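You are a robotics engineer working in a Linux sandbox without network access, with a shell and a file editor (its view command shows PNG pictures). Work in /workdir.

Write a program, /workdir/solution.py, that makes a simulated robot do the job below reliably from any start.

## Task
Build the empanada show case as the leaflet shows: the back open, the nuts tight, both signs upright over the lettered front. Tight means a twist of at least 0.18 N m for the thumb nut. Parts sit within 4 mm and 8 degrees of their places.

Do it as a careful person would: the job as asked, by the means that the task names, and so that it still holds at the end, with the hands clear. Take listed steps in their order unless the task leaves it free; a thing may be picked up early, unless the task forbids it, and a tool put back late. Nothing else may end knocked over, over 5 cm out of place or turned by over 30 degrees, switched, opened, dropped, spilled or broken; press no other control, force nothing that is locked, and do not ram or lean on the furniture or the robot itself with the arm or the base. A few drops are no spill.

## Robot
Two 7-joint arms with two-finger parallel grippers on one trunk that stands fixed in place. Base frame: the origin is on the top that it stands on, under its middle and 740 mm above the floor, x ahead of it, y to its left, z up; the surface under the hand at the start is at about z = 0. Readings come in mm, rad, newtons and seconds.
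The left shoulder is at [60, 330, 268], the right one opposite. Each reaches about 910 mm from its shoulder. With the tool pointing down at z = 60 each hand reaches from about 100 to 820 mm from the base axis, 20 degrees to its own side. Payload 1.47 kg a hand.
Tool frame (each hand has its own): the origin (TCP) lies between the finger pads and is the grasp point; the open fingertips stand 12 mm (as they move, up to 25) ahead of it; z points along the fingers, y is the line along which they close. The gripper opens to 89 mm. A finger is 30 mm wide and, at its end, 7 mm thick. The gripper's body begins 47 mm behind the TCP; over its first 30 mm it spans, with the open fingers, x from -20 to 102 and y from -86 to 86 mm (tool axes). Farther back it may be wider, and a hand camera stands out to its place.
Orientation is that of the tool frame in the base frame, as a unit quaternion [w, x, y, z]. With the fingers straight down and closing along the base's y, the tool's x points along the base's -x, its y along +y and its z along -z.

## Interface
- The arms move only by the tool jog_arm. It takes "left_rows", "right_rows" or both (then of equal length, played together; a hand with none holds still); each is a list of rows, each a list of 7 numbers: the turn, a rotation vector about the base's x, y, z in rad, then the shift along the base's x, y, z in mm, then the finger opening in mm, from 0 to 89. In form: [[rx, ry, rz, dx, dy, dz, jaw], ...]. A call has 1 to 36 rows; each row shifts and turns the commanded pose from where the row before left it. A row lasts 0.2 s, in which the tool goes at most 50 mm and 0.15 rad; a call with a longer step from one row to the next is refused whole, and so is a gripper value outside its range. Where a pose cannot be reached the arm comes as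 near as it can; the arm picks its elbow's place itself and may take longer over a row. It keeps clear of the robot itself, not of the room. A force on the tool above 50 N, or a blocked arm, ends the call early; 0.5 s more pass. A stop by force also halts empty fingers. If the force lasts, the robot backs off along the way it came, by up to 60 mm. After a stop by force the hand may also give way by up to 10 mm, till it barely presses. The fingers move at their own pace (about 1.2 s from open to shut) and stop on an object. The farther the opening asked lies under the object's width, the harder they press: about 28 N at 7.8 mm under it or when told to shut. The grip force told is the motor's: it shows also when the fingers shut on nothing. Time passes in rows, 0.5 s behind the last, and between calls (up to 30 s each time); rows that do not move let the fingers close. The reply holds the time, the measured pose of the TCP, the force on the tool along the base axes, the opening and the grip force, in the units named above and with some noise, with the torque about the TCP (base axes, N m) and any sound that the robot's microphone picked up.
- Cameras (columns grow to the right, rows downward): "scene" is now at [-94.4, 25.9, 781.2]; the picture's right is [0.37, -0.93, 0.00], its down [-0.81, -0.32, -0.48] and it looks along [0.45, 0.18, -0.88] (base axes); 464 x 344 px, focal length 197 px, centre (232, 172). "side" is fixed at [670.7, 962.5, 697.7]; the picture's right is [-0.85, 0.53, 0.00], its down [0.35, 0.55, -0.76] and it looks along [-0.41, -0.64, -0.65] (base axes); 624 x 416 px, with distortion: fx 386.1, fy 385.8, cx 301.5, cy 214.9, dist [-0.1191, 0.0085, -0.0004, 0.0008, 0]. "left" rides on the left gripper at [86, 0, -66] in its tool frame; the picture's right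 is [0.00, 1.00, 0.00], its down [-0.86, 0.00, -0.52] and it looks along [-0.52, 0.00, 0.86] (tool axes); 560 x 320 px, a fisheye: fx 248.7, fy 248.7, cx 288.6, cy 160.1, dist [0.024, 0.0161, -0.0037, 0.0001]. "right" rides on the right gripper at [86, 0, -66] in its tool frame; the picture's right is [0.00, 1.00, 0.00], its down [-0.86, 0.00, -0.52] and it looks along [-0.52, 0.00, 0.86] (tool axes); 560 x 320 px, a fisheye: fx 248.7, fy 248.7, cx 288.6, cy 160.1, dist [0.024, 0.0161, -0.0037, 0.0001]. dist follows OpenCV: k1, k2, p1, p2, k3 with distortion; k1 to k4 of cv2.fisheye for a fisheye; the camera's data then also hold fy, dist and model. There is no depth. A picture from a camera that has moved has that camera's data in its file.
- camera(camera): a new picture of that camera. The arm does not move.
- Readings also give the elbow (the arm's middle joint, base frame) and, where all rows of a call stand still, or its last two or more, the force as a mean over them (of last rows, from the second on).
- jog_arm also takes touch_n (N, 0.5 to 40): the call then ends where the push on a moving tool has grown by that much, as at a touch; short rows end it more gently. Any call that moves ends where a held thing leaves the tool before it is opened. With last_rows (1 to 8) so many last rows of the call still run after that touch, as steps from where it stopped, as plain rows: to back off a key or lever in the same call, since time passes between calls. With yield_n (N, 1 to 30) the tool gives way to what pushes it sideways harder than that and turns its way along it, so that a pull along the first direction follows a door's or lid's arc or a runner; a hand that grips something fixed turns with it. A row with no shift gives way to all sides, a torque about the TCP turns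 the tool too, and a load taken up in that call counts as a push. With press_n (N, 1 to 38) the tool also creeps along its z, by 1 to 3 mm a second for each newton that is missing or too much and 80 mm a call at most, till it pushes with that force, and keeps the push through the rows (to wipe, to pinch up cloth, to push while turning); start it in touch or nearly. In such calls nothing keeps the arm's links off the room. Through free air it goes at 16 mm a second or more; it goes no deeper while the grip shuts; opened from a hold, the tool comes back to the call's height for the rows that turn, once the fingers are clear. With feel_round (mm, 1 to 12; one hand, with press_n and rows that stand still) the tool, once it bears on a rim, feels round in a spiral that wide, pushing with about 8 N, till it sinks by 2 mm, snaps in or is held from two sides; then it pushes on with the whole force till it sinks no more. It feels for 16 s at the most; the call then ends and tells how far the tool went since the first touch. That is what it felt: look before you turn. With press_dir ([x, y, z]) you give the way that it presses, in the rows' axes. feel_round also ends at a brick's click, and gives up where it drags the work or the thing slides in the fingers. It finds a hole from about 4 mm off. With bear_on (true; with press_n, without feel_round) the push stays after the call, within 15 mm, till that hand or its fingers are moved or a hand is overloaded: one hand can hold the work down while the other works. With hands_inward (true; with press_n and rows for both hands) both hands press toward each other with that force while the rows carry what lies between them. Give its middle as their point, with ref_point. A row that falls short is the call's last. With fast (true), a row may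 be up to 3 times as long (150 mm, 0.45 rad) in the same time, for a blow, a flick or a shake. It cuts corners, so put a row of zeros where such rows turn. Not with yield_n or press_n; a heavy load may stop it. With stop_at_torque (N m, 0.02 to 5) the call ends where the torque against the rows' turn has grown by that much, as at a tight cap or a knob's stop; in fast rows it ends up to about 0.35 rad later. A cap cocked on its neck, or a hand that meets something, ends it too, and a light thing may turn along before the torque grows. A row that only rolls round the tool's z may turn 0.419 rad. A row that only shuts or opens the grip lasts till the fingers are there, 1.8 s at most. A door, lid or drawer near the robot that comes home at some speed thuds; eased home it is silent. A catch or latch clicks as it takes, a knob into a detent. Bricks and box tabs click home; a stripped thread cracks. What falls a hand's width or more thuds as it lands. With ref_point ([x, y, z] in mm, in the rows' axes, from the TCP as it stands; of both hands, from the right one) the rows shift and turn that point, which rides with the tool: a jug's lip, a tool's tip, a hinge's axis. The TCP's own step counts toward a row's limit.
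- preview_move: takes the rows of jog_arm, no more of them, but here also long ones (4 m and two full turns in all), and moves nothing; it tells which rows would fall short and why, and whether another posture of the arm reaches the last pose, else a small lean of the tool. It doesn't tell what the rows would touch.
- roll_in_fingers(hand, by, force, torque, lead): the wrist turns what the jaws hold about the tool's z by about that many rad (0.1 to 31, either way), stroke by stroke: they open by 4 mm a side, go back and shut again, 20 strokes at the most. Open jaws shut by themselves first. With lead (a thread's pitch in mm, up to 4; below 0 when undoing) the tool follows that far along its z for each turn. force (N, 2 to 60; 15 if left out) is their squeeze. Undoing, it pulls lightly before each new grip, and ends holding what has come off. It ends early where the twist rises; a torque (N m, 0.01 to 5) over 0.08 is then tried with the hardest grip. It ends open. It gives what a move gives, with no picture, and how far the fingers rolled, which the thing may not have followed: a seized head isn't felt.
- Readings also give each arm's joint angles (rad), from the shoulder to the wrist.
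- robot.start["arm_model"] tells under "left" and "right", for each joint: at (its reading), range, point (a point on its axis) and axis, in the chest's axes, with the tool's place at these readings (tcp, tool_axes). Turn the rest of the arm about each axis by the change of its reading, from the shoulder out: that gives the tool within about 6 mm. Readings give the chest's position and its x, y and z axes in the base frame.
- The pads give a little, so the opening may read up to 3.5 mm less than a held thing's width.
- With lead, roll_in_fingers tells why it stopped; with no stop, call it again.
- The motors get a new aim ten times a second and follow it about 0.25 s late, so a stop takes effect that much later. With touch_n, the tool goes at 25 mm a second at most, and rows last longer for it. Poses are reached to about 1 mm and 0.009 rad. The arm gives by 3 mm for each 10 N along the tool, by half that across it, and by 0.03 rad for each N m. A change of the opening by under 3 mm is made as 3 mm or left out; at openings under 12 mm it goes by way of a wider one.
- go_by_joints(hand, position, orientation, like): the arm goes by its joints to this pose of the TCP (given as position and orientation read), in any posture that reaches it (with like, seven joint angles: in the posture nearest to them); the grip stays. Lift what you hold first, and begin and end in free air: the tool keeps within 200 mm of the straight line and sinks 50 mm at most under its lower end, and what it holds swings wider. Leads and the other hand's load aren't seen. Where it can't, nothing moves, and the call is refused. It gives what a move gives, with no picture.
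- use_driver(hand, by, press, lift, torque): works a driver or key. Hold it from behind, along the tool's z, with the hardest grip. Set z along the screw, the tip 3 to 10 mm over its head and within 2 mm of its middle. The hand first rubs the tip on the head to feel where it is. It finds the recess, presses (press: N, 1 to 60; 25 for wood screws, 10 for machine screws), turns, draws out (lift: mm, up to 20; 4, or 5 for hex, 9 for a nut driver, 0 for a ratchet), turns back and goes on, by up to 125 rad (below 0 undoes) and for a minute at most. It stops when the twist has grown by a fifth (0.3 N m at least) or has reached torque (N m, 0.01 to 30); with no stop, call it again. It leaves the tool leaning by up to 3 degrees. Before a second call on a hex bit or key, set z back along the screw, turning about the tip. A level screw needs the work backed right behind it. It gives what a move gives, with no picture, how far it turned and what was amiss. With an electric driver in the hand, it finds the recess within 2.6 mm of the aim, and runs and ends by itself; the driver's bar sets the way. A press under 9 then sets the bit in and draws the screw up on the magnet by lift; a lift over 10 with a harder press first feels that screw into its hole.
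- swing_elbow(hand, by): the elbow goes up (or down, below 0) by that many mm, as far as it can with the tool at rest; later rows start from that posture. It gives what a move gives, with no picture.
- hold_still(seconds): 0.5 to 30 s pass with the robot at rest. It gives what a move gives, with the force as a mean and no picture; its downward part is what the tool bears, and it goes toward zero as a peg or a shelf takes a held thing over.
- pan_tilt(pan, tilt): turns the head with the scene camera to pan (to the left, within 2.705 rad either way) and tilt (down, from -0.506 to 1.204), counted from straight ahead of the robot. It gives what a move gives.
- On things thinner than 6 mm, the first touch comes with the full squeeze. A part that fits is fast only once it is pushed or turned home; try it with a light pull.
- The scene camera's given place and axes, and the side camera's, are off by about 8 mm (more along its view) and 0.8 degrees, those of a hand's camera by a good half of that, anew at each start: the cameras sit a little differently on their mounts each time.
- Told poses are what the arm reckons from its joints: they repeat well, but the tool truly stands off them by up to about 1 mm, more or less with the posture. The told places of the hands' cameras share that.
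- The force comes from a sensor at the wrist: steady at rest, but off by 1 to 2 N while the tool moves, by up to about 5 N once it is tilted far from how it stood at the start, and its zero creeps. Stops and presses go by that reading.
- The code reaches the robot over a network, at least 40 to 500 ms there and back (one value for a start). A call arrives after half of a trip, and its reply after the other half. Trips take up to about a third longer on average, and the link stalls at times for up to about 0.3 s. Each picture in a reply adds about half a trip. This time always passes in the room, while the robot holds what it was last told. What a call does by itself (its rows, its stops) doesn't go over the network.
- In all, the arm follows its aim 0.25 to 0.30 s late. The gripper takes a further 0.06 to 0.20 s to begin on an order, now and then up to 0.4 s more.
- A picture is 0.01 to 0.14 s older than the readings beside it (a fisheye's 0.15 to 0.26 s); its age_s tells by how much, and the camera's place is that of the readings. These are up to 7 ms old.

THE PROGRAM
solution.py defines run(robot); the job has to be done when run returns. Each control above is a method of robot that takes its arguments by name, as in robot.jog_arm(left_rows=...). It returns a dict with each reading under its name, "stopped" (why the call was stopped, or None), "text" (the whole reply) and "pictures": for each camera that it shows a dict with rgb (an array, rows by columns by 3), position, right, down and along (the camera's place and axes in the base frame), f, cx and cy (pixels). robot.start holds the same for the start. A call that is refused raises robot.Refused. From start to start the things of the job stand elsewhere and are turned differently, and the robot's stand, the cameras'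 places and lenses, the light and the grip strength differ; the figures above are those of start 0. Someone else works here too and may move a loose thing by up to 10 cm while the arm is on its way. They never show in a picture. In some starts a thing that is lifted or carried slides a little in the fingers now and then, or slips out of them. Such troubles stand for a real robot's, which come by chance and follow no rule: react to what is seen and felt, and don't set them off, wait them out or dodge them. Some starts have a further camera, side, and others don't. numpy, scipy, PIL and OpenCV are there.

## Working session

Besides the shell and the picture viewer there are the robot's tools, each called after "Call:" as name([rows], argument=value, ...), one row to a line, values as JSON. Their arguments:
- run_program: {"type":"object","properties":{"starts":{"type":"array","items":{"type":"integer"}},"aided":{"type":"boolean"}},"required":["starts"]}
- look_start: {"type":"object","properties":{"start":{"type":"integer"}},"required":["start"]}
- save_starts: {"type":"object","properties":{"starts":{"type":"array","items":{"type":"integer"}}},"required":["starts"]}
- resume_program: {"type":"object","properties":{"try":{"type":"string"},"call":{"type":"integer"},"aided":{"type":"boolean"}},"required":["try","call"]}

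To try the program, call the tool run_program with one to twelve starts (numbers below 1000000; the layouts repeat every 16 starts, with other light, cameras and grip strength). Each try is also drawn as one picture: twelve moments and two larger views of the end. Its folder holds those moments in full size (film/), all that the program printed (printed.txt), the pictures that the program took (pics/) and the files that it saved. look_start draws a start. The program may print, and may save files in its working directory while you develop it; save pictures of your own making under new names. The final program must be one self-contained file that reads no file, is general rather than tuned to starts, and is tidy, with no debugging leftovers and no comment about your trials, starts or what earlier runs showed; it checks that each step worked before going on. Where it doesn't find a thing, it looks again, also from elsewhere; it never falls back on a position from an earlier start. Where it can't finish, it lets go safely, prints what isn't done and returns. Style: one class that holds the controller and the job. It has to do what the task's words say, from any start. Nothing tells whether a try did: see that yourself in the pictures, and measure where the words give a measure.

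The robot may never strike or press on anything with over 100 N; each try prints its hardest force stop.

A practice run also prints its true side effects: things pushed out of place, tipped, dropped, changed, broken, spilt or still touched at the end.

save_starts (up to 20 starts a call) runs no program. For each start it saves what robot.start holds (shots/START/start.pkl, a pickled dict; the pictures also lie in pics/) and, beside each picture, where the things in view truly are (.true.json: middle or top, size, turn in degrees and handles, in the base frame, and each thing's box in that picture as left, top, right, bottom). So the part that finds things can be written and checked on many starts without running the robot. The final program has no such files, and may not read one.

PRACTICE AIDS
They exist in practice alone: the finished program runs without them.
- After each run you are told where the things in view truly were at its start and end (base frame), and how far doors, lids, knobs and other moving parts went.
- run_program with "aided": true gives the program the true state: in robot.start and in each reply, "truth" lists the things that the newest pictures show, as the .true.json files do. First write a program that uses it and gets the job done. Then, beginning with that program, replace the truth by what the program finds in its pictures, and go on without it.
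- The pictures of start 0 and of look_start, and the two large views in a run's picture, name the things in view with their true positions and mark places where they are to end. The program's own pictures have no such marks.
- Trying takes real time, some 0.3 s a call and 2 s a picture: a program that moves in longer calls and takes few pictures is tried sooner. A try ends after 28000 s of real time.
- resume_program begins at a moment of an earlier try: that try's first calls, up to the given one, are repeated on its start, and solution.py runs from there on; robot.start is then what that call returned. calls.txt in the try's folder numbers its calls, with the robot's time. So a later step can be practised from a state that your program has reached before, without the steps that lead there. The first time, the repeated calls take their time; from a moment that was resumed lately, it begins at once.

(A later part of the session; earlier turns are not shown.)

```bash
cd /workdir; ls runs/030_start66 | head -20; tail -5 runs/030_start66/calls.txt; cat runs/030_start66/printed.txt; ./lg runs/030_start66/log.txt | tail -22 | cut -c1-220; for i in 64 68 72 70 74 65 67 69 71 73 75; do tail -1 runs/030_start$i/log.txt; done
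```

```text
calls.txt
film
film.png
log.txt
pics
printed.txt
solution.py
v000.png
v001.png
v002.png
v003.png
v004.png
v005.png
v006.png
v007.png
v008.png
v009.png
v010.png
v011.png
v012.png
376 627.4 s hold_still
377 627.5 s camera
378 629.8 s go_by_joints
379 630.9 s hold_still
380 631.0 s camera
tea light: the tea light left the fingers
black sign: the black sign left the fingers
 564.9 1 [131.1 99.5 314.6] tw-5 w 0.0 F [0.7 0.8 -0.1] T [-0.12,0.11,0.01]
 564.9 PRINT black sign: the black sign left the fingers
 566.4 1 [131.1 99.5 314.6] tw-5 w 24.1 F [0.8 0.8 -0.1] T [-0.12,0.11,0.01]
 566.4 survey black sign v71
 569.5 go_b [399.6 560.2 369.9] tw-34 w 24.1 F [0.6 0.6 0.4] T [-0.09,0.1,-0.02]
 573.2 go_b [299.4 400. 370.1] tw-106 w 24.1 F [0.5 0.6 0.4] T [-0.06,0.08,0.0]
 577.7 go_b [399.5 300. 369.7] case[-65.6 16.4] tw5 w 24.1 F [0.5 0.7 0.1] T [-0.12,0.09,-0.02]
 582.2 go_b [299.8 199.7 370.3] case[24.7 -92.4] tw119 w 24.1 F [0.5 0. -0.7] T [0.02,0.08,0.02]
 585.0 go_b [218.6 -21.4 369.9] tw156 w 24.1 F [1. 0. -0.2] T [-0.01,0.16,0.05]
 588.9 go_b [299.9 -169.7 370.2] tw64 w 24.1 F [0.5 1. 0. ] T [-0.14,0.08,-0.02]
 591.8 go_b [379.8 0. 370.2] tw46 w 24.1 F [0.2 1. 0.4] T [-0.15,0.03,-0.02]
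 592.9 fit#149 base v77 q0.82 [389.2 232.8] d [0.3 -0.3 -0.1] vs truth [-0.8 -2.2 -84. ] -0.6 z0 tilt 0/0
 592.9 seek black sign [131.5 99.5 270. ]
 604.4 1 [379.8 -0.2 370. ] tw46 w 88.8 F [0.1 0.5 0.3] T [-0.08,0.01,0.0]
 608.9 go_b [55.8 179.7 325.1] tw-135 w 88.8 F [0.5 -0.2 0.3] T [0.03,0.07,0.02]
 611.9 go_b [71.3 102.2 325.1] tw-96 w 88.8 F [0.5 0.4 0.2] T [-0.06,0.08,0.02]
 614.7 go_b [131.7 98.8 325.3] tw-66 w 88.8 F [0.6 0.4 -0.2] T [-0.07,0.09,0.02]
 617.9 go_b [117.4 -60.7 324.9] tw-13 w 88.8 F [0.5 0.6 -0.5] T [-0.08,0.11,0.02]
 620.6 go_b [232.2 -24.6 325.3] tw13 w 88.8 F [0.8 0.5 -0.2] T [-0.06,0.11,0.01]
 623.3 go_b [289.9 80.3 325.1] tw41 w 88.8 F [0.3 0.3 0. ] T [-0.02,0.04,0.01]
 626.2 go_b [258.4 195.9 324.9] case[24.4 -133.7] tw71 w 88.8 F [0.6 0.5 -0.3] T [-0.07,0.09,0.03]
 629.8 go_b [147.5 208.3 325.2] tw136 w 88.8 F [0.3 0.6 -0.2] T [-0.08,0.04,0.02]
 903.7 END wall 2188 {'go_by_joints': 363, 'jog_arm': 491, 'hold_still': 140, 'camera': 181, 'preview_move': 27}
 558.7 END wall 1306 {'jog_arm': 358, 'go_by_joints': 196, 'hold_still': 74, 'camera': 139, 'preview_move': 4}
 653.4 END wall 1563 {'jog_arm': 392, 'go_by_joints': 266, 'hold_still': 92, 'camera': 153, 'preview_move': 6}
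2726.3 END wall 5299 {'go_by_joints': 451, 'hold_still': 251, 'camera': 321, 'jog_arm': 1872, 'preview_move': 10, 'roll_in_fingers': 1507}
1288.3 END wall 2573 {'jog_arm': 923, 'go_by_joints': 353, 'hold_still': 175, 'camera': 254, 'preview_move': 12, 'roll_in_fingers': 17}
1150.3 END wall 2031 {'jog_arm': 574, 'go_by_joints': 328, 'hold_still': 142, 'camera': 215, 'preview_move': 16}
 465.2 END wall 1294 {'jog_arm': 145, 'go_by_joints': 162, 'hold_still': 22, 'camera': 51, 'preview_move': 433}
1223.3 END wall 2150 {'jog_arm': 877, 'go_by_joints': 327, 'hold_still': 123, 'camera': 209, 'preview_move': 11}
1389.0 END wall 2556 {'go_by_joints': 240, 'jog_arm': 1316, 'hold_still': 180, 'camera': 201, 'preview_move': 18}
 744.4 END wall 1575 {'go_by_joints': 191, 'jog_arm': 523, 'hold_still': 88, 'camera': 145, 'preview_move': 6}
1131.4 END wall 2005 {'go_by_joints': 213, 'hold_still': 136, 'camera': 196, 'jog_arm': 943, 'preview_move': 16}
```

```bash
cd /workdir && ./lg runs/030_start67/log.txt | cut -c1-220 | sed -n 1,60p; grep -n "free_nuts\|chose" runs/029_start{51,55}/log.txt 2>/dev/null | head; ls runs | grep 029
```

```text
 1.0 1 [389.6 38. 314.2] tw132 w 88.8 F [0. -0.2 -0.2] T [0.03,0.0,0.0]
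 4.4 go_b [258. -756.4 400.4] tw35 w 88.8 F [-0.1 0. 0.3] T [0.0,-0.01,0.0]
 4.4 survey nut v0
 5.5 1 [421.3 483. 315.3] tw157 w 88.8 F [-0.2 -0.3 -0.1] T [0.05,-0.03,0.0]
 10.3 go_b [399.6 560. 370.5] tw-34 w 88.8 F [0.2 0.1 -0.4] T [-0.02,0.0,0.0]
 15.2 go_b [299.7 399.9 370.1] tw-106 w 88.8 F [0. -0.1 -0.4] T [0.0,0.0,0.0]
 21.0 go_b [400.3 299.5 370. ] tw5 w 88.8 F [-0.1 0. -0.2] T [0.0,-0.02,-0.02]
 26.7 go_b [299.9 199.7 370.1] tw118 w 88.8 F [0. 0.1 -0.3] T [0.0,0.0,0.01]
 31.6 go_b [220.4 -19. 370. ] tw155 w 88.8 F [0. 0. -0.2] T [0.01,0.01,0.0]
 37.6 go_b [299.4 -169.7 370. ] tw64 w 88.8 F [-0.2 -0.2 -0.2] T [0.02,-0.03,0.0]
 42.6 go_b [380.3 -0.6 369.9] tw46 w 88.8 F [-0.2 0. -0.3] T [0.01,-0.05,0.0]
 53.6 go_b [316.5 213.6 284.7] tw-146 w 88.8 F [0.2 0. -0.2] T [-0.01,0.04,0.0]
 57.0 1 [316.9 213.6 314.9] tw-146 w 88.8 F [0.2 0.3 -0.3] T [-0.06,0.01,0.0]
 63.1 go_b [365.4 282.6 285.1] tw109 w 88.8 F [0.3 -0.1 -0.2] T [0.02,0.05,0.0]
 66.4 1 [365.3 282.7 314.8] tw109 w 88.8 F [0.3 -0.6 -0.3] T [0.08,0.05,0.0]
 69.3 go_b [435.2 234.6 284.6] tw24 w 88.8 F [0.3 0. -0.2] T [-0.01,0.02,0.01]
 72.5 1 [435. 234.8 314.7] tw24 w 88.8 F [-0.1 -0.1 -0.3] T [0.01,-0.01,0.01]
 75.3 go_b [386.6 164.8 284.6] tw-53 w 88.8 F [0.2 0.1 -0.5] T [-0.01,0.05,0.0]
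 76.9 take nut [160.1 190.9 0. ] slant 0 
 108.8 1 [386.8 164.9 314.8] case[61.2 3.4] tw-53 w 88.8 F [0. 0.3 -0.5] T [-0.04,0.0,0.0]
 114.0 go_b [144.3 131.7 315. ] tw142 w 88.8 F [0.2 0.2 -0.2] T [0.0,0.03,0.02]
 114.0 chose [159.6 189.1 31.2] slant 22 twist 130 room 13 berth 58 strain 0
 115.9 fit#46 nut v11 q1.00 [159.3 190.1] d [-0.8 -0.9] vs truth [24.3 -79.9 -0.5] 0.0 z0 tilt 0/0
 119.0 7 [156.7 180.1 54.4] tw132 w 45.5 F [-0.2 0.3 -0.4] T [-0.02,-0.03,0.0]
 120.4 fit#47 nut v12 q0.83 [159.5 189.9] d [0.2 -0.2] vs truth [24.5 -80.1 -0.5] 0.0 z0 tilt 0/0
 122.3 1 [157.2 179.3 54.2] tw132 w 45.5 F [0. 0.2 0. ] T [-0.02,-0.01,-0.01]
 124.3 5 t5 [159.1 188.6 31.5] tw130 w 45.5 F [-0.2 0. -0.4] T [0.04,-0.05,-0.01]
 126.1 1 [159.2 188.5 31.7] tw130 w 26.1 F [-0.2 -0.2 -0.1] T [0.04,-0.05,0.0]
 127.9 4 [157.7 180.2 52.2] tw132 w 26.1 F [0.1 0. -0.5] T [0.0,-0.01,0.0]
 130.2 7 [142.3 122.7 315.7] tw143 w 25.7 F [0. -0.2 -0.8] T [0.04,-0.01,-0.01]
 130.2 stand nut
 136.7 9 [240.1 145. 314.6] tw76 w 25.7 F [0.1 0. -0.7] T [0.03,-0.02,0.0]
 136.7 chose [238.8 144.9 31.4] slant 22 twist 76 room 24 berth 92 strain 0
 139.3 6 [239. 144.9 76.8] tw76 w 25.7 F [0.3 -0.1 -0.7] T [0.02,0.03,0.0]
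 143.1 17 t2 [239.8 144.8 31.6] tw76 w 25.1 F [-0.4 0. 0.5] T [-0.03,-0.01,0.0] stop 14: TOUCH
 145.1 1 [239.8 145. 31.5] tw76 w 45.5 F [0.1 0.1 -0.2] T [-0.02,-0.01,0.0]
 146.5 2 [229.5 139.9 58.9] tw78 w 45.5 F [-0.4 0.7 -0.7] T [-0.06,-0.08,-0.04]
 148.8 7 [177.9 109. 315. ] tw92 w 45.5 F [0.1 -0.3 -0.8] T [0.05,-0.03,0.03]
 148.8 take nut [208.3 313.3 0. ] slant 0 
 165.7 go_b [233.2 222.2 315.2] case[-18.1 -140.1] tw137 w 45.5 F [0.4 -0.4 -0.5] T [0.07,0.04,0.03]
 165.7 chose [210.8 303.8 30.4] slant 32 twist 115 room 5 berth 24 strain 0
 167.8 fit#48 nut v13 q0.98 [208.1 313.3] d [-0.2 -0. ] vs truth [51.1 -8.7 -0.5] 0.0 z0 tilt 0/0
 170.8 7 [213.8 291.2 51.4] tw119 w 45.5 F [0.3 -0.3 0. ] T [0.04,0.05,0.03]
 172.3 fit#49 nut v14 q1.00 [208.1 312.9] d [-0. -0.4] vs truth [51.1 -9.1 -0.5] 0.0 z0 tilt 0/0
 174.1 1 [213.8 291.1 51.6] tw119 w 45.5 F [0. -0.3 -0.1] T [0.06,0.01,0.01]
 176.1 5 t5 [210.6 303.8 29.9] tw115 w 45.5 F [0.2 -0.1 -0.5] T [0.05,0.03,0.03]
 177.8 1 [210.7 303.5 30.1] tw115 w 26.1 F [0.1 -0.1 0. ] T [0.05,0.03,0.03]
 179.5 4 [213.4 292. 49.1] tw119 w 26.1 F [0. -0.1 -0.6] T [0.02,0.0,0.0]
 181.9 7 [234.9 210.1 315.3] case[-5.9 -140.2] tw139 w 26.1 F [-0.2 -0.3 -0.6] T [0.05,-0.02,-0.02]
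 181.9 stand nut
 192.8 32 [304.3 -142.1 315.1] tw-57 w 26.1 F [0.1 -0.3 -0.5] T [0.02,0.03,-0.02]
 192.8 chose [305. -141.8 30.4] slant 32 twist -57 room 10 berth 110 strain 0
 195.5 6 [304.6 -141.4 75.1] tw-57 w 26.1 F [0.6 -0.4 -0.3] T [0.04,0.09,-0.05]
 199.3 17 t2 [304.6 -141.9 30.3] tw-57 w 26.1 F [0.2 -0.8 0.3] T [0.07,0.01,-0.01] stop 14: TOUCH
 201.2 1 [304.5 -141.9 30.3] tw-57 w 45.9 F [0.1 -0.7 -0.2] T [0.06,0.03,-0.02]
 202.8 3 [312.5 -127.7 55.9] tw-59 w 45.9 F [0.4 -0.2 0. ] T [0.01,0.07,-0.03]
 205.1 7 [355.1 -53.9 314.5] tw-67 w 45.9 F [-0.2 -0.4 -0.7] T [-0.01,0.02,-0.01]
 205.1 take nut [157.7 322. 0. ] slant 0 
 225.5 go_b [233.7 342.2 315.4] tw11 w 45.9 F [0.2 0.1 -0.3] T [-0.03,0.04,0.01]
 225.5 prev 24 [233.7 342.2 315.4] tw11 w 45.9 F [0.2 0.1 -0.3] T [-0.03,0.04,0.01] left hand would fall short: row 8 (row 8: the arm would meet the robot's body; short by 32.0 mm and 0.0 rad; another posture of the arm 
runs/029_start55/log.txt:54:  98.7  chose [127.6 -20.1 113. ] slant 0 twist -14 room 32 berth 16 strain 0
runs/029_start55/log.txt:64: 118.4  chose [348.1 109.1 132. ] slant 0 twist -133 room 12 berth 175 strain 0
runs/029_start55/log.txt:83: 146.7  chose [124.4 -80.  113. ] slant 0 twist -12 room 32 berth 17 strain 0
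runs/029_start55/log.txt:93: 168.0  chose [470.2 129.7 132. ] slant 0 twist 126 room 12 berth 312 strain 0
runs/029_start55/log.txt:108: 191.3  chose [ 121.4 -140.   113. ] slant 0 twist 80 room 3 berth 8 strain 0
runs/029_start55/log.txt:118: 211.2  chose [434.5 331.2 132. ] slant 0 twist 100 room 12 berth 235 strain 0
runs/029_start55/log.txt:133: 236.4  chose [ 118.3 -184.1  110.7] slant 54 twist -10 room 77 berth -1 strain 0
runs/029_start55/log.txt:143: 257.9  chose [221.  -80.2 102.7] slant 54 twist -66 room 22 berth 107 strain 0
runs/029_start55/log.txt:156: 276.1  chose [210.  -91.2 105. ] slant 0 twist -65 room 71 berth 41 strain 0
runs/029_start55/log.txt:168: 294.5  chose [312.9 310.2 132. ] slant 0 twist -76 room 12 berth 120 strain 0
029_start21
029_start25
029_start29
029_start3
029_start36
029_start38
029_start48
029_start50
029_start55
029_start56
029_start58
029_start63
```

```bash
cd /workdir && ls -la runs/030_start66 | grep -v "v0" ; ls runs/030_start66/pics | tail -5; grep -h "rummage" runs/030_start*/log.txt | cut -c1-60 | awk '{print $3,$4,$5,$6}' | sort | tr '\n' ';'; echo; free -m; grep -B2 -A6 "seek" runs/030_start64/log.txt | cut -c1-150 | head -40
```

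```text
total 24752
drwxr-xr-x  4 agent agent    4096 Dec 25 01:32 .
drwxr-xr-x 97 agent agent    4096 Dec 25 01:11 ..
-rw-r--r--  1 agent agent    7989 Jan  1  1970 calls.txt
drwxr-xr-x  2 agent agent    4096 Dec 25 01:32 film
-rw-r--r--  1 agent agent 1554508 Jan  1  1970 film.png
-rw-r--r--  1 agent agent   34834 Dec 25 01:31 log.txt
drwxr-xr-x  2 agent agent    4096 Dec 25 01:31 pics
-rw-r--r--  1 agent agent      86 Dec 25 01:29 printed.txt
-rw-r--r--  1 agent agent   89172 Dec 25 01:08 solution.py
412_left.png
415_left.json
415_left.png
418_left.json
418_left.png
black sign v78+8 48s;long pane v108+8 34s;long pane v76+8 12s;long pane v78+8 13s;long pane v93+8 17s;nut v102+8 12s 0.57[211.2;nut v102+8 22s 0.65[211.9;nut v102+8 26s 0.62[167.3;nut v110+8 13s 0.64[169.3;nut v110+8 16s 0.64[169.8;nut v110+8 22s 0.59[169.9;nut v122+7 61s 0.44[179.5;nut v127+8 27s 0.66[210.7;nut v129+8 23s 0.53[160.;nut v129+8 25s 0.59[159.5;nut v137+8 16s 0.62[158.5;nut v137+8 16s 0.62[158.7;nut v137+8 17s 0.57[158.6;nut v143+7 21s 0.47[168.6;nut v145+8 16s 0.55[159.6;nut v145+8 16s 0.60[189.2;nut v145+8 17s 0.61[159.;nut v150+8 10s 0.64[169.6;nut v150+8 10s 0.64[169.9;nut v150+8 11s 0.59[169.9;nut v158+8 10s 0.50[167.9;nut v191+7 14s 0.43[330.4;nut v198+8 10s 0.44[359.5;nut v198+8 8s 0.43[359.5;nut v210+7 20s 0.45[330.7;nut v217+8 11s 0.43[359.3;nut v217+8 11s 0.43[360.1;nut v95+7 27s 0.48[168.4;post v20+6 87s 0.20[-59.5;post v22+7 81s 0.25[140.;post v29+8 43s 0.33[103.5;post v30+8 43s 0.27[386.;post v37+7 21s 0.31[103.5;post v38+6 29s 0.43[;post v44+4 43s 0.25[549.9;post v44+8 25s 0.24[480.1;post v51+8 48s 0.40[269.4;post v54+7 141s 0.25[139.3;post v61+7 17s 0.31[103.4;post v66+8 28s 0.36[286.7;post v77+8 20s 0.29[114.9;post v94+8 36s 0.45[262.8;short pane v44+8 39s;short pane v46+8 19s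;short pane v48+8 37s;short pane v59+8 21s;short pane v59+8 27s;short pane v61+8 42s;short pane v65+8 27s;short pane v67+8 18s;short pane v78+8 19s;short pane v84+8 15s;short pane v93+8 19s;tea light v13+7 67s;tea light v20+8 32s;tea light v20+8 39s;tea light v20+8 42s;tea light v28+8 29s;tea light v28+8 31s;yellow sign v105+8 29s;yellow sign v80+8 34s;
               total        used        free      shared  buff/cache   available
Mem:            3984         349        3404          13         460        3635
Swap:              0           0           0
 221.3  fit#70 post rack v28 q0.60 [ 151. -125.] d [-0.5 -3.5 -0. ] 
 221.3  fit#71 sign rack v28 q0.89 [210.1  89.4] d [ 0.1 -0.3  0.1] 
 221.3  seek post [207.5 -49.4 203.4]
 227.4    jog_ 1  [379.9  -0.1 369.5]  tw46 j3 -0.02 w 88.8 F [-0.4 -0.7  0.3] T [0.11, -0.04, 0.02]
 232.2    go_b   [127.2  25.4 324.8]  tw-145 j3 -0.01 w 88.8 F [-0.2  0.1  0.2] T [-0.01, -0.02, 0.0]
 235.1    go_b   [147.3 -50.9 324.5]  tw-102 j3 0.04 w 88.8 F [0.  0.6 0.4] T [-0.08, 0.01, 0.0]
 238.0    go_b   [165.  -92.7 325. ]  tw-59 j3 0.11 w 88.8 F [-0.6  0.5  0.3] T [-0.07, -0.08, 0.0]
 240.9    go_b   [ 207.  -109.7  324.6]  tw-19 j3 0.13 w 88.8 F [-0.5  0.2 -0.1] T [-0.03, -0.06, 0.0]
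 243.7    go_b   [ 317.7 -166.1  324.7]  tw16 j3 0.05 w 88.8 F [-0.2 -0.1  0. ] T [0.0, -0.02, 0.0]
--
 253.4   any#87 q0.57 [102.5 -49.3  44.7] vs truth [14.5 -3.3  4.7] 12.2 z8 tilt 70/55
 253.4  rummage#1 post v22+7 81s 0.25[140.  -55.4  64.1] 0.23[ 548.6 -121.1  103.3]
 253.4  seek post [140.  -55.4  64.1]
 284.3    jog_ 1  [220.3 110.1 324.5]  tw139 j3 0.04 w 88.8 F [ 0.1  0.1 -0.3] T [-0.01, 0.02, 0.0]
 290.9    go_b   [139.7 -55.7 325.1]  tw-154 j3 0.01 w 88.8 F [-0.1  0.1 -0.1] T [-0.01, -0.01, 0.0]
 294.7    go_b   [140.3 -55.1 324.7]  tw-66 j3 0.04 w 88.8 F [ 0.1  0.2 -0.1] T [-0.02, 0.02, 0.01]
 297.6    go_b   [140.  -55.2 324.5]  tw-22 j3 0.06 w 88.8 F [0.  0.2 0.1] T [-0.02, 0.01, 0.0]
 300.5    go_b   [ 173.1 -105.2  324.9]  tw19 j3 0.12 w 88.8 F [ 0.1 -0.3  0.3] T [0.06, 0.02, 0.0]
 303.2    go_b   [296.7 -89.2 324.6]  tw48 j3 0.02 w 88.8 F [-0.2  0.3  0.2] T [-0.02, -0.02, 0.0]
--
 310.1   any#92 q0.53 [108.8 -56.3  50.2] vs truth [ 20.8 -10.3  10.2] -29.7 z8 tilt 70/72
 310.1   any#93 q0.52 [116.4 -59.3  39.3] vs truth [ 28.4 -13.3  -0.7] -15.2 z8 tilt 70/62
 310.1  seek post [ 548.6 -121.1  103.3]
 341.0    jog_ 1  [179.2  99.9 324.7]  tw138 j3 0.05 w 88.8 F [-0.2  0.   0.3] T [0.01, -0.02, 0.0]
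 347.4    go_b   [395.1 -75.6 324.6]  tw-146 j3 0.00 w 88.8 F [-0.5  0.   0.3] T [0.01, -0.07, 0.01]
 350.5    go_b   [ 405.7 -195.2  325. ]  tw-96 j3 -0.04 w 88.8 F [0.2 0.5 0.3] T [-0.08, 0.04, 0.0]
 356.3    go_b   [610.4  26.4 324.9]  tw96 j3 -0.04 w 88.8 F [0.2 0.2 0.1] T [-0.02, 0.04, 0.0]
 359.4    go_b   [490.1  28.4 325.1]  tw146 j3 -0.02 w 88.8 F [0.  0.2 0.4] T [-0.03, 0.01, 0.0]
 360.4  rummage#3 post v44+4 43s 0.25[549.9 -28.8 103.4] 0.24[538.5 -25.1  82.7] 0.24[555.7 -10.5  94.5]
--
 484.5  fit#120 sign rack v60 q0.90 [210.1  89.5] d [-0.1  0.  -0.1] 
 484.5  rummage#4 post v54+7 141s 0.25[139.3 -54.3  63.5] 0.24[185.   85.7  31.6]
 484.5  seek post [139.3 -54.3  63.5]
 517.0    jog_ 1  [379.8  -0.9 369.7]  tw46 j3 -0.03 w 88.8 F [ 0.  -0.6  0.6] T [0.1, 0.02, 0.01]
 521.9    go_b   [139.  -54.2 324.7]  tw-154 j3 0.01 w 88.8 F [-0.2  0.7  0.2] T [-0.09, -0.03, 0.0]
 525.7    go_b   [139.3 -54.2 324.4]  tw-66 j3 0.05 w 88.8 F [ 0.   0.5 -0.2] T [-0.08, 0.01, 0.0]
 528.6    go_b   [139.  -54.4 325. ]  tw-22 j3 0.07 w 88.8 F [0.  0.3 0.2] T [-0.04, 0.0, -0.01]
 531.4    go_b   [ 172.8 -104.2  324.7]  tw19 j3 0.08 w 88.8 F [-0.3  0.6  0.3] T [-0.05, -0.04, 0.0]
 534.0    go_b   [295.6 -88.5 324.6]  tw48 j3 -0.02 w 88.8 F [ 0.  -0.1  0. ] T [0.03, 0.0, -0.01]
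--
```

View /workdir/runs/030_start66/film.png

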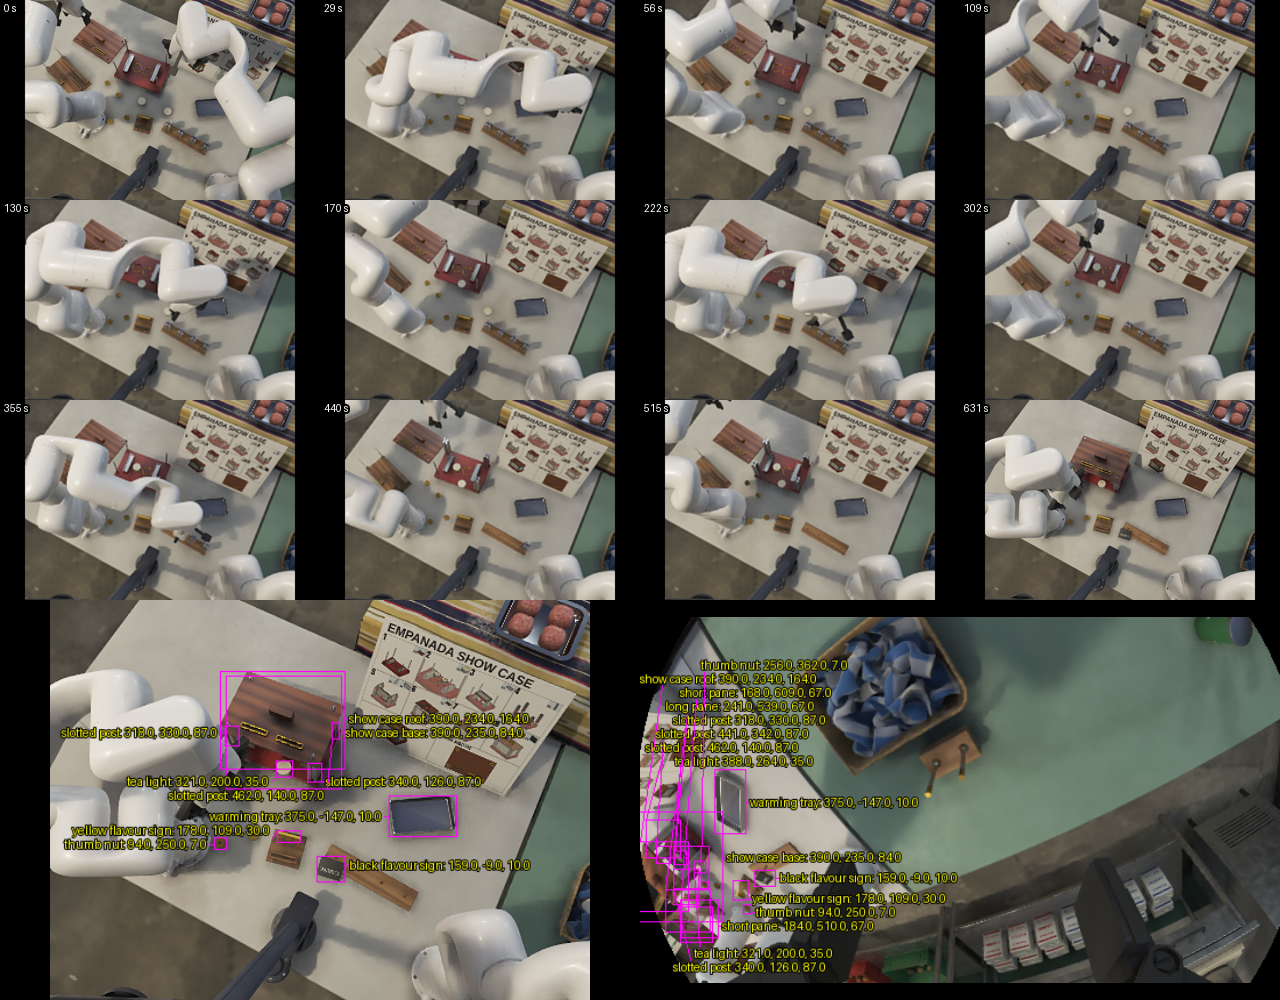

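```bash
cd /workdir && for i in 65 73; do echo "--- $i"; ./lg runs/030_start$i/log.txt | grep -E "=====|PRINT|DROP|scoop|TILTED| any#|stock [a-z]* pane|chose" | sed -n '/short pane/,$p' | cut -c1-170 | awk '!seen[substr($0,8,60)]++' | head -40; done
```

```text
--- 65
 397.3 ===== short pane [-102. 0.]
 400.8 chose [208.3 499.6 113. ] slant 0 twist -118 room 4 berth 101 strain 0
 417.5 DROP short pane [258. 483. 315.]
 421.1 PRINT short pane: the short pane left the fingers
 497.9 any#126 q0.86 [337.2 519. 15.3] vs truth [0.2 -0. 0.3] -0.1 z0 tilt 85/85
 497.9 any#125 q0.86 [337.2 519. 15.3] vs truth [0.2 -0. 0.3] -0.1 z0 tilt 85/85
 497.9 stock short pane [337.2 519. 15.3] z axis [0.9 0.4 0.1] vs truth [0.2 -0. 0.3] -0.1 z0 tilt 85/85
 497.9 TILTED long pane [231.0,556.0,67.0] case [-367.4 -165.4 67. ] 4 [8.0,126.0]
 497.9 TILTED short pane [337.0,519.0,15.0] case [-327. -60.6 15. ] 85 [0.0,30.0]
 497.9 scoop short pane [283.9 494.4 9.7] slant 85
 531.0 chose [394.6 490.7 43.4] slant 34 twist 33 room 1 berth 262 strain 0
 542.7 PRINT short pane: the fingers missed the short pane
 623.5 any#148 q0.89 [318.2 540.4 12.7] vs truth [0.2 0.4 -0.3] -0.4 z0 tilt 85/85
 623.5 any#156 q0.89 [318.2 540.4 12.7] vs truth [0.2 0.4 -0.3] -0.4 z0 tilt 85/85
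 623.5 stock short pane [318.2 540.4 12.7] z axis [0.9 0.3 0.1] vs truth [0.2 0.4 -0.3] -0.4 z0 tilt 85/85
 623.5 TILTED long pane [230.0,556.0,67.0] case [-367.7 -166. 67. ] 4 [8.0,126.0]
 623.5 TILTED short pane [318.0,540.0,13.0] case [-348.8 -78.6 13. ] 85 [0.0,25.0]
 623.5 scoop short pane [262.7 521.1 7.3] slant 85
 623.5 PRINT short pane: the hand finds no way to the short pane
 659.2 PRINT GAVE UP short pane 
 660.9 ===== short pane [102. 0.]
 671.4 ===== long pane [0. -62.]
 674.0 chose [234.3 558.2 113. ] slant 0 twist 59 room 32 berth 160 strain 0
 689.1 DROP long pane [346. 192. 315.]
 694.7 PRINT long pane: the long pane left the fingers
 772.3 any#181 q0.88 [384.7 223. 75.4] vs truth [0.7 0. 0.4] 0.1 z73 tilt 90/89
 772.3 any#189 q0.88 [384.7 223. 75.4] vs truth [0.7 0. 0.4] 0.1 z73 tilt 90/89
 772.3 stock long pane [384.7 223. 75.4] z axis [0. -1. 0.] vs truth [0.7 0. 0.4] 0.1 z73 tilt 90/90
 772.3 TILTED long pane [384.0,223.0,75.0] case [-29.6 -23.1 75. ] 90 [73.0,77.0]
 772.3 TILTED short pane [318.0,540.0,13.0] case [-348.5 -79.3 13. ] 85 [0.0,25.0]
 772.3 scoop long pane [382.5 282. 75.4] slant 90
 807.4 chose [305.2 277.4 89.8] slant 57 twist 14 room 4 berth 113 strain 0
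 813.6 PRINT long pane: the fingers met something at the long pane
 893.5 any#212 q0.87 [384.2 223.8 75.7] vs truth [0.2 0.8 0.7] -0.6 z73 tilt 90/90
 893.5 any#220 q0.87 [384.2 223.8 75.7] vs truth [0.2 0.8 0.7] -0.6 z73 tilt 90/90
 893.5 stock long pane [384.2 223.8 75.7] z axis [0. -1. 0.] vs truth [0.2 0.8 0.7] -0.6 z73 tilt 90/90
 893.5 TILTED long pane [384.0,223.0,75.0] case [-29.7 -23.3 75. ] 90 [73.0,77.0]
 893.5 TILTED short pane [318.0,540.0,13.0] case [-348.5 -79.9 13. ] 85 [0.0,25.0]
 893.5 scoop long pane [382.8 282.8 75.7] slant 90
 927.2 chose [291.6 203.5 90. ] slant 57 twist -25 room 2 berth 57 strain 0
--- 73
 310.5 ===== short pane [-102. 0.]
 313.1 chose [210.7 486.5 113. ] slant 0 twist 68 room 4 berth 99 strain 0
 325.0 DROP short pane [306. 452.8 315. ]
 328.9 PRINT short pane: the short pane left the fingers
 388.9 any#115 q0.83 [374.7 412.1 21.2] vs truth [-1.3 -0.9 1.2] -0.3 z8 tilt 88/88
 388.9 any#123 q0.83 [374.7 412. 21.2] vs truth [-1.3 -1. 1.2] -0.3 z8 tilt 88/88
 388.9 stock short pane [374.7 412. 21.2] z axis [0.9 -0.4 0. ] vs truth [-1.3 -1. 1.2] -0.3 z8 tilt 88/88
 388.9 TILTED short pane [376.0,413.0,20.0] case [-181.1 -52.8 20. ] 88 [8.0,32.0]
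 388.9 scoop short pane [320.8 436. 18.7] slant 88
 428.2 chose [432. 402.8 38. ] slant 42 twist 47 room 0 berth 269 strain 0
 438.6 PRINT short pane: the fingers missed the short pane
 503.9 any#154 q0.85 [366.7 418.3 10.5] vs truth [-1.3 -1.7 1.5] 0.2 z0 tilt 91/89
 503.9 any#146 q0.84 [366.7 418.3 10.5] vs truth [-1.3 -1.7 1.5] 0.2 z0 tilt 91/89
 503.9 stock short pane [366.7 418.3 10.5] z axis [-0.9 0.3 0. ] vs truth [-1.3 -1.7 1.5] 0.2 z0 tilt 91/89
 503.9 TILTED short pane [368.0,420.0,9.0] case [-186.8 -61.8 9. ] 91 [0.0,18.0]
 503.9 scoop short pane [422.6 399.5 9. ] slant 89
 503.9 PRINT short pane: the hand finds no way to the short pane
 537.5 PRINT GAVE UP short pane 
 538.5 ===== short pane [102. 0.]
 544.4 ===== long pane [0. -62.]
 546.5 chose [233.1 546.9 113. ] slant 0 twist 63 room 32 berth 151 strain 0
 558.5 DROP long pane [309.8 461.8 315. ]
 561.9 PRINT long pane: the long pane left the fingers
 621.9 any#188 q0.76 [355. 456.5 22.7] vs truth [-1. -1.5 1.7] -0.3 z1 tilt 91/91
 621.9 any#179 q0.76 [355. 456.5 22.7] vs truth [-1. -1.5 1.7] -0.3 z1 tilt 91/89
 621.9 stock long pane [355. 456.5 22.7] z axis [1. -0.2 -0. ] vs truth [-1. -1.5 1.7] -0.3 z1 tilt 91/91
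 621.9 TILTED long pane [356.0,458.0,21.0] case [-222.3 -79.7 21. ] 91 [1.0,42.0]
 621.9 TILTED short pane [353.0,430.0,12.0] case [-194.2 -78. 12. ] 90 [0.0,24.0]
 621.9 scoop long pane [297.3 468.8 23.9] slant 89
 654.9 chose [332.1 552.4 54.5] slant 48 twist 158 room 15 berth 183 strain 18
 682.8 chose [229.5 8.9 106.7] slant 55 twist 17 room 42 berth 41 strain 26
 704.7 chose [336.5 235.8 132. ] slant 0 twist 99 room 12 berth 162 strain 0
 743.2 chose [405.4 224.5 315. ] slant 0 twist 7 room 99 berth 252 strain 0
```

```bash
cd /workdir && ./lg runs/030_start65/log.txt | awk '$1>=528 && $1<=546' | cut -c1-200; ./lg runs/030_start65/log.txt | awk '$1>=807 && $1<=816' | cut -c1-200;  ./lg runs/030_start65/log.txt | awk '$1>=927 && $1<=942' | cut -c1-200; ./lg runs/030_start65/log.txt | awk '$1>=942' | grep -E "PRINT|scoop|chose|stock|stand" | cut -c1-200; echo; ./lg runs/030_start73/log.txt | awk '$1>=428 && $1<=440' | cut -c1-200;  ./lg runs/030_start73/log.txt | awk '$1>=654 && $1<=706' | cut -c1-200
```

```text
 531.0 go_b [471.9 446.1 315.1] tw43 w 88.7 F [-0.1 0.2 -0.6] T [0.0,0.04,0.02]
 531.0 chose [394.6 490.7 43.4] slant 34 twist 33 room 1 berth 262 strain 0
 533.7 7 [416. 477.8 80.4] tw37 w 35.6 F [0.1 0.5 -0.5] T [-0.04,0.06,0.07]
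 537.6 15 t3 [395.9 489.5 42.9] tw34 w 35.6 F [-0.1 0.2 -0.5] T [-0.01,0.03,0.02]
 541.0 13 [338.6 523.8 141.4] tw24 w 35.6 F [0.1 0.3 -0.5] T [-0.02,0.08,0.04]
 542.7 1 [338.8 523.7 141.3] tw24 w 0.0 F [0.3 0.3 -0.5] T [-0.01,0.09,0.04]
 542.7 PRINT short pane: the fingers missed the short pane
 544.3 1 [338.8 523.7 141.3] tw24 w 36.0 F [0.2 0.3 -0.4] T [-0.02,0.07,0.04]
 807.4 go_b [300. 411.3 315.5] tw-17 w 88.7 F [-0.1 -0.2 0. ] T [-0.01,-0.03,0.01]
 807.4 chose [305.2 277.4 89.8] slant 57 twist 14 room 4 berth 113 strain 0
 809.9 6 [303.7 314.7 114.4] tw6 w 35.6 F [-0.6 -0.1 -0.3] T [-0.04,-0.05,0.06]
 813.6 15 t3 [305.8 283.8 94.6] case[-92.8 -99.4] tw12 w 35.6 F [-0.3 0.6 0. ] T [-0.11,-0.04,0.02] stop 14: TOUCH
 813.6 PRINT long pane: the fingers met something at the long pane
 814.9 1 [305.8 283.9 94.6] case[-92.9 -99.4] tw12 w 35.6 F [-0.3 0.5 0. ] T [-0.09,-0.05,0.03]
 927.2 go_b [183.7 124. 315.3] tw5 w 88.7 F [-0.4 0.1 0.1] T [-0.02,-0.03,-0.05]
 927.2 chose [291.6 203.5 90. ] slant 57 twist -25 room 2 berth 57 strain 0
 929.9 6 [261.8 181.1 114.4] case[8.6 -146.7] tw-17 w 35.6 F [-0.8 0.2 0. ] T [-0.03,-0.05,-0.08]
 934.0 16 t3 [291.5 203.9 91.1] case[-13.3 -116.3] tw-25 w 35.6 F [-0.7 0. -0.1] T [-0.01,-0.06,-0.05]
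 936.9 10 [318.2 223.5 202. ] case[-32.1 -89.1] tw-31 w 35.6 F [-0.4 0.1 -0.2] T [0.0,-0.06,-0.04]
 938.5 1 [318.6 223.6 201.7] case[-32.2 -88.7] tw-31 w 0.0 F [-0.5 0.2 0. ] T [-0.02,-0.05,-0.06]
 938.5 PRINT long pane: the fingers missed the long pane
 940.2 1 [318.6 223.6 201.6] case[-32.2 -88.7] tw-31 w 36.0 F [-0.6 0.2 0. ] T [-0.02,-0.05,-0.07]
 942.0 5 [210.8 143.8 315.2] tw-2 w 36.0 F [-0.4 0.1 0.2] T [-0.03,-0.02,-0.04]
 942.0 survey long pane v101
1017.9 stock long pane [410.8 224.5 75.7] z axis [0. -1. 0.] vs truth [-0.2 0.5 0.7] -0.4 z73 tilt 90/90
1017.9 stock roof[449. 517.] tea light[382. 16.] tea light[200. 137.] nut[278. 252.] nut[161. 292.] nut[205. 353.] nut[261. 153.] short pane yellow sign black sign short pane*[263. 521.] long pane*[41
1017.9 scoop long pane [410.1 283.5 75.7] slant 90
1069.9 chose [410.2 281.4 92.2] slant 44 twist 9 room 1 berth 220 strain 0
1086.0 stand long pane
1091.5 chose [360. -61.6 128.4] slant 0 twist 8 room 70 berth 215 strain 0
1107.5 chose [345.9 192. 132. ] slant 0 twist -62 room 12 berth 179 strain 0
1148.6 chose [416. 194.5 315. ] slant 0 twist 23 room 99 berth 271 strain 0

 428.2 go_b [536.1 375.7 315. ] tw53 w 88.4 F [0.1 0.2 -0.7] T [0.0,0.07,0.02]
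 428.2 chose [432. 402.8 38. ] slant 42 twist 47 room 0 berth 269 strain 0
 430.3 7 [461.1 395.4 71.6] tw49 w 36.3 F [0.7 -0.2 -0.3] T [0.04,0.11,-0.02]
 434.1 16 t3 [432.8 403. 37.8] tw47 w 36.3 F [0.2 0.4 -0.2] T [-0.04,0.04,0.04]
 437.3 13 [398.9 432. 122.2] tw41 w 36.3 F [0.3 -0.1 -0.3] T [0.04,0.07,-0.02]
 438.6 1 [399.4 431.2 122.1] tw41 w 0.0 F [0.3 0.2 -0.2] T [0.0,0.06,0.01]
 438.6 PRINT short pane: the fingers missed the short pane
 440.0 1 [399.4 431.2 122.1] tw41 w 36.1 F [0.4 0. -0.3] T [0.02,0.08,0.01]
 654.9 go_b [279.1 658.5 314.8] tw141 w 88.9 F [0.2 0.2 -0.2] T [-0.04,0.0,-0.03]
 654.9 chose [332.1 552.4 54.5] slant 48 twist 158 room 15 berth 183 strain 18
 657.0 7 [317.4 581.6 84.9] tw153 w 36.3 F [0.7 0.2 -0.1] T [-0.03,0.06,-0.07]
 661.3 15 t3 [331.4 552.3 55.1] tw158 w 36.3 F [0.5 0.3 -0.1] T [-0.04,0.05,-0.07]
 664.7 10 [344. 498.5 166.5] tw166 w 36.3 F [0.2 0.3 -0.3] T [0.01,0.04,-0.04]
 666.2 1 [344.9 501.9 167.5] tw165 w 4.8 F [-0.2 4.5 1.5] T [0.4,-0.14,-0.13]
 668.2 6 [344.4 498.7 195.6] tw166 w 4.4 F [0.5 1.6 -1.6] T [0.29,0.09,-0.08]
 670.0 6 [290. 604.2 399.8] tw147 w 4.0 F [0.2 0. -1.2] T [0.06,0.03,-0.02]
 670.0 stand long pane
 681.8 36 [246. 18.6 399.6] tw21 w 4.0 F [0.6 -0.1 -1.3] T [0.05,0.11,-0.05]
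 682.8 2 [228.8 8.8 399.5] tw17 w 4.0 F [0.4 -0.1 -1.4] T [0.05,0.09,-0.03]
 682.8 chose [229.5 8.9 106.7] slant 55 twist 17 room 42 berth 41 strain 26
 686.5 7 [228.7 8.6 151.5] tw17 w 4.0 F [0.3 0.3 -1.2] T [0.03,0.08,-0.05]
 689.4 17 t2 [229. 8.6 116. ] tw17 w 4.0 F [0.4 0.1 -0.9] T [-0.08,-0.03,-0.07] stop 12: TOUCH
 690.8 1 [228.9 8.8 116. ] tw17 w 12.8 F [0.1 -0.1 0.3] T [0.02,0.03,-0.01]
 695.6 17 [298.9 -60.7 103.8] tw14 w 12.8 F [0.7 -0.3 -0.4] T [0.05,0.1,0.0]
 696.9 1 [298.8 -60.5 102.9] tw14 w 4.0 F [0.7 0.4 -0.6] T [-0.09,0.15,-0.01]
 699.5 6 [298.4 -61.2 312.9] tw14 w 4.0 F [0.1 -0.2 -1.3] T [0.03,0.03,-0.01]
 700.3 1 [300.8 -61.9 315.4] tw13 w 4.0 F [0. -0.1 -1.3] T [0.01,0.01,0.0]
 704.7 19 [336.4 235.8 315.2] case[0. -62.1] tw99 w 4.0 F [0.2 -0.2 -1.8] T [0.03,0.03,0.0]
 704.7 chose [336.5 235.8 132. ] slant 0 twist 99 room 12 berth 162 strain 0
 706.0 truth in hand [6.6 0.3 -2.7] tilt 180
 706.0 fit#190 base v84 q0.97 [397.5 225.8] d [-0.3 -0.2 -0. ] vs truth [-1.5 -0.2 -84. ] 0.4 z0 tilt 0/0
```

```bash
cd /workdir && for i in 69 71 75; do echo "--- $i"; ./lg runs/030_start$i/log.txt | grep -E "=====|PRINT|DROP|scoop|TILTED|stock [a-z]* pane [[]|stock post [[]|take" | grep -v "post rack" | cut -c1-150 | sed -n '/DROP\|PRINT/,$p' | head -42; done
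```

```text
--- 69
 275.8 PRINT post: the post left the fingers
 340.4 stock post [264. -152.8 12. ] z axis [0.2 1. 0. ] vs truth [-2. -0.8 0. ] 0.4 z0 tilt 90/90
 340.4 TILTED slotted post [266.0,-152.0,12.0] case [362.4 -124.6 12. ] 90 [0.0,24.0]
 340.4 take post [252. -211.6 12. ] slant 90 
 403.8 take post [360. -91.2 0. ] slant 0 
 443.1 ===== short pane [-102. 0.]
 443.1 take short pane [224.3 511. 8. ] slant 0 ('pane rack',45,0)
 458.6 DROP short pane [250.2 502.9 315. ]
 461.6 PRINT short pane: the short pane left the fingers
 528.8 stock short pane [268.1 475. 62.9] z axis [0.3 0.1 0.9] vs truth [-0.9 -2. -2.1] 0.1 z8 tilt 19/20
 528.8 TILTED long pane [255.0,571.0,67.0] case [-359. -178.5 67. ] 4 [8.0,126.0]
 528.8 TILTED short pane [269.0,477.0,65.0] case [-266. -158.9 65. ] 19 [8.0,121.0]
 528.8 scoop short pane [249.6 467.7 7.4] slant 20
 635.5 ===== short pane [102. 0.]
 635.5 take short pane [152.1 580.7 8. ] slant 0 ('pane rack',-45,-45)
 651.4 DROP short pane [414.8 371.8 315. ]
 656.4 PRINT short pane: the short pane left the fingers
 722.4 stock short pane [401.4 341.7 53.9] z axis [-0.1 -0.4 0.9] vs truth [-0.6 -0.3 0.9] -0.1 z0 tilt 27/26
 722.4 TILTED long pane [255.0,570.0,67.0] case [-357.8 -178.7 67. ] 4 [8.0,126.0]
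 722.4 TILTED short pane [402.0,342.0,53.0] case [-139. -18.2 53. ] 27 [0.0,107.0]
 722.4 scoop short pane [406.4 367.1 0.9] slant 26
 773.1 PRINT short pane: the fingers missed the short pane
 844.9 stock short pane [422.9 391.8 14.1] z axis [0.3 0.9 0.2] vs truth [-0.1 -2.2 0.1] -0.5 z0 tilt 79/78
 844.9 TILTED long pane [283.0,608.0,67.0] case [-397.5 -152.5 67. ] 4 [8.0,126.0]
 844.9 TILTED short pane [423.0,394.0,14.0] case [-192.1 -0.2 14. ] 79 [0.0,27.0]
 844.9 scoop short pane [404.5 337.1 1.8] slant 78
 956.1 ===== long pane [0. -62.]
 956.1 take long pane [281.2 605.4 8. ] slant 0 ('pane rack',0,45)
 982.4 DROP long pane [358.7 207.2 259.3]
1009.0 PRINT long pane: the pane found no slot
1045.3 PRINT long pane: the pane found no slot
1081.9 PRINT long pane: the pane found no slot
1083.1 PRINT long pane: the long pane would not go in
1154.8 take long pane [285.6 608.7 8. ] slant 0 ('pane rack',0,45)
--- 71
 364.0 PRINT post: the post would not go home
 386.0 ===== post [-102. 62.]
 430.4 take post [300. -180. 0.] slant 0 
 475.2 ===== post [-102. -62.]
 508.8 take post [300. -180. 0.] slant 0 
 573.4 ===== short pane [-102. 0.]
 573.4 take short pane [181.9 469.9 8. ] slant 0 ('pane rack',45,0)
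 587.4 DROP short pane [182.6 470.1 279.8]
 590.6 PRINT short pane: the short pane left the fingers
 658.9 stock short pane [181.9 470.9 59. ] z axis [-0. -0. 1.] vs truth [0.9 0.9 -8. ] 0.2 z8 tilt 0/0
 658.9 scoop short pane [181.9 470.9 0. ] slant 0
 761.6 ===== short pane [102. 0.]
 761.6 take short pane [124.3 550.3 8. ] slant 0 ('pane rack',-45,-45)
 777.0 DROP short pane [275.1 519.6 315. ]
 782.0 PRINT short pane: the short pane left the fingers
 846.5 stock short pane [378.2 322.9 80.6] z axis [0. -0. 1.] vs truth [1.2 1.9 -5.4] 0.2 z27 tilt 0/0
 846.5 TILTED long pane [214.0,519.0,67.0] case [-323.1 -130.6 67. ] 4 [8.0,126.0]
 846.5 TILTED short pane [480.0,785.0,2.0] case [-542.4 175.1 2. ] 90 [0.0,4.0]
 846.5 scoop short pane [378.2 323. 21.6] slant 0
 953.6 ===== long pane [0. -62.]
 953.6 take long pane [219.3 520.7 8. ] slant 0 ('pane rack',0,45)
 979.4 DROP long pane [342.2 215.5 259.3]
1007.6 PRINT long pane: the pane found no slot
1046.2 PRINT long pane: the pane found no slot
1085.0 PRINT long pane: the pane found no slot
1086.1 PRINT long pane: the long pane would not go in
1130.7 PRINT long pane: the long pane found no way in
1179.5 PRINT long pane: the long pane found no way in
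1226.2 PRINT long pane: the long pane found no way in
1279.8 PRINT long pane: the long pane found no way in
1334.6 PRINT long pane: the long pane found no way in
1334.6 PRINT GAVE UP long pane 
--- 75
 417.7 DROP short pane [255.9 453.8 315. ]
 421.6 PRINT short pane: the short pane left the fingers
 496.8 stock short pane [184.4 401.4 55.5] z axis [-0.2 0.3 0.9] vs truth [0.4 -1.6 0.5] 0.4 z0 tilt 23/22
 496.8 TILTED long pane [199.0,525.0,67.0] case [-301.1 -150.5 67. ] 4 [8.0,126.0]
 496.8 TILTED short pane [184.0,403.0,55.0] case [-179.6 -168.9 55. ] 23 [0.0,110.0]
 496.8 scoop short pane [196.4 383.3 0.6] slant 22
 610.4 ===== short pane [102. 0.]
 610.4 take short pane [119.4 582.5 8. ] slant 0 ('pane rack',-45,-45)
 626.4 DROP short pane [125.7 580.6 315. ]
 630.0 PRINT short pane: the short pane left the fingers
 705.7 stock short pane [125.7 579.8 65. ] z axis [0. -0. 1.] vs truth [-0.3 -1.2 -2. ] -0.3 z8 tilt 0/0
 705.7 TILTED long pane [212.0,523.0,67.0] case [-298.7 -137.9 67. ] 4 [8.0,126.0]
 705.7 scoop short pane [125.7 579.8 6. ] slant 0
 814.7 ===== long pane [0. -62.]
 814.7 take long pane [208.2 523. 8. ] slant 0 ('pane rack',0,45)
 838.7 DROP long pane [303.9 217.3 285.9]
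 874.5 PRINT long pane: the pane found no slot
 921.0 PRINT long pane: the long pane would not go home
 958.6 PRINT long pane: the long pane would not go home
 960.6 PRINT long pane: the long pane would not go in
 991.9 PRINT long pane: the long pane found no way in
1058.0 take long pane [210.5 532.8 8. ] slant 0 ('pane rack',0,45)
```

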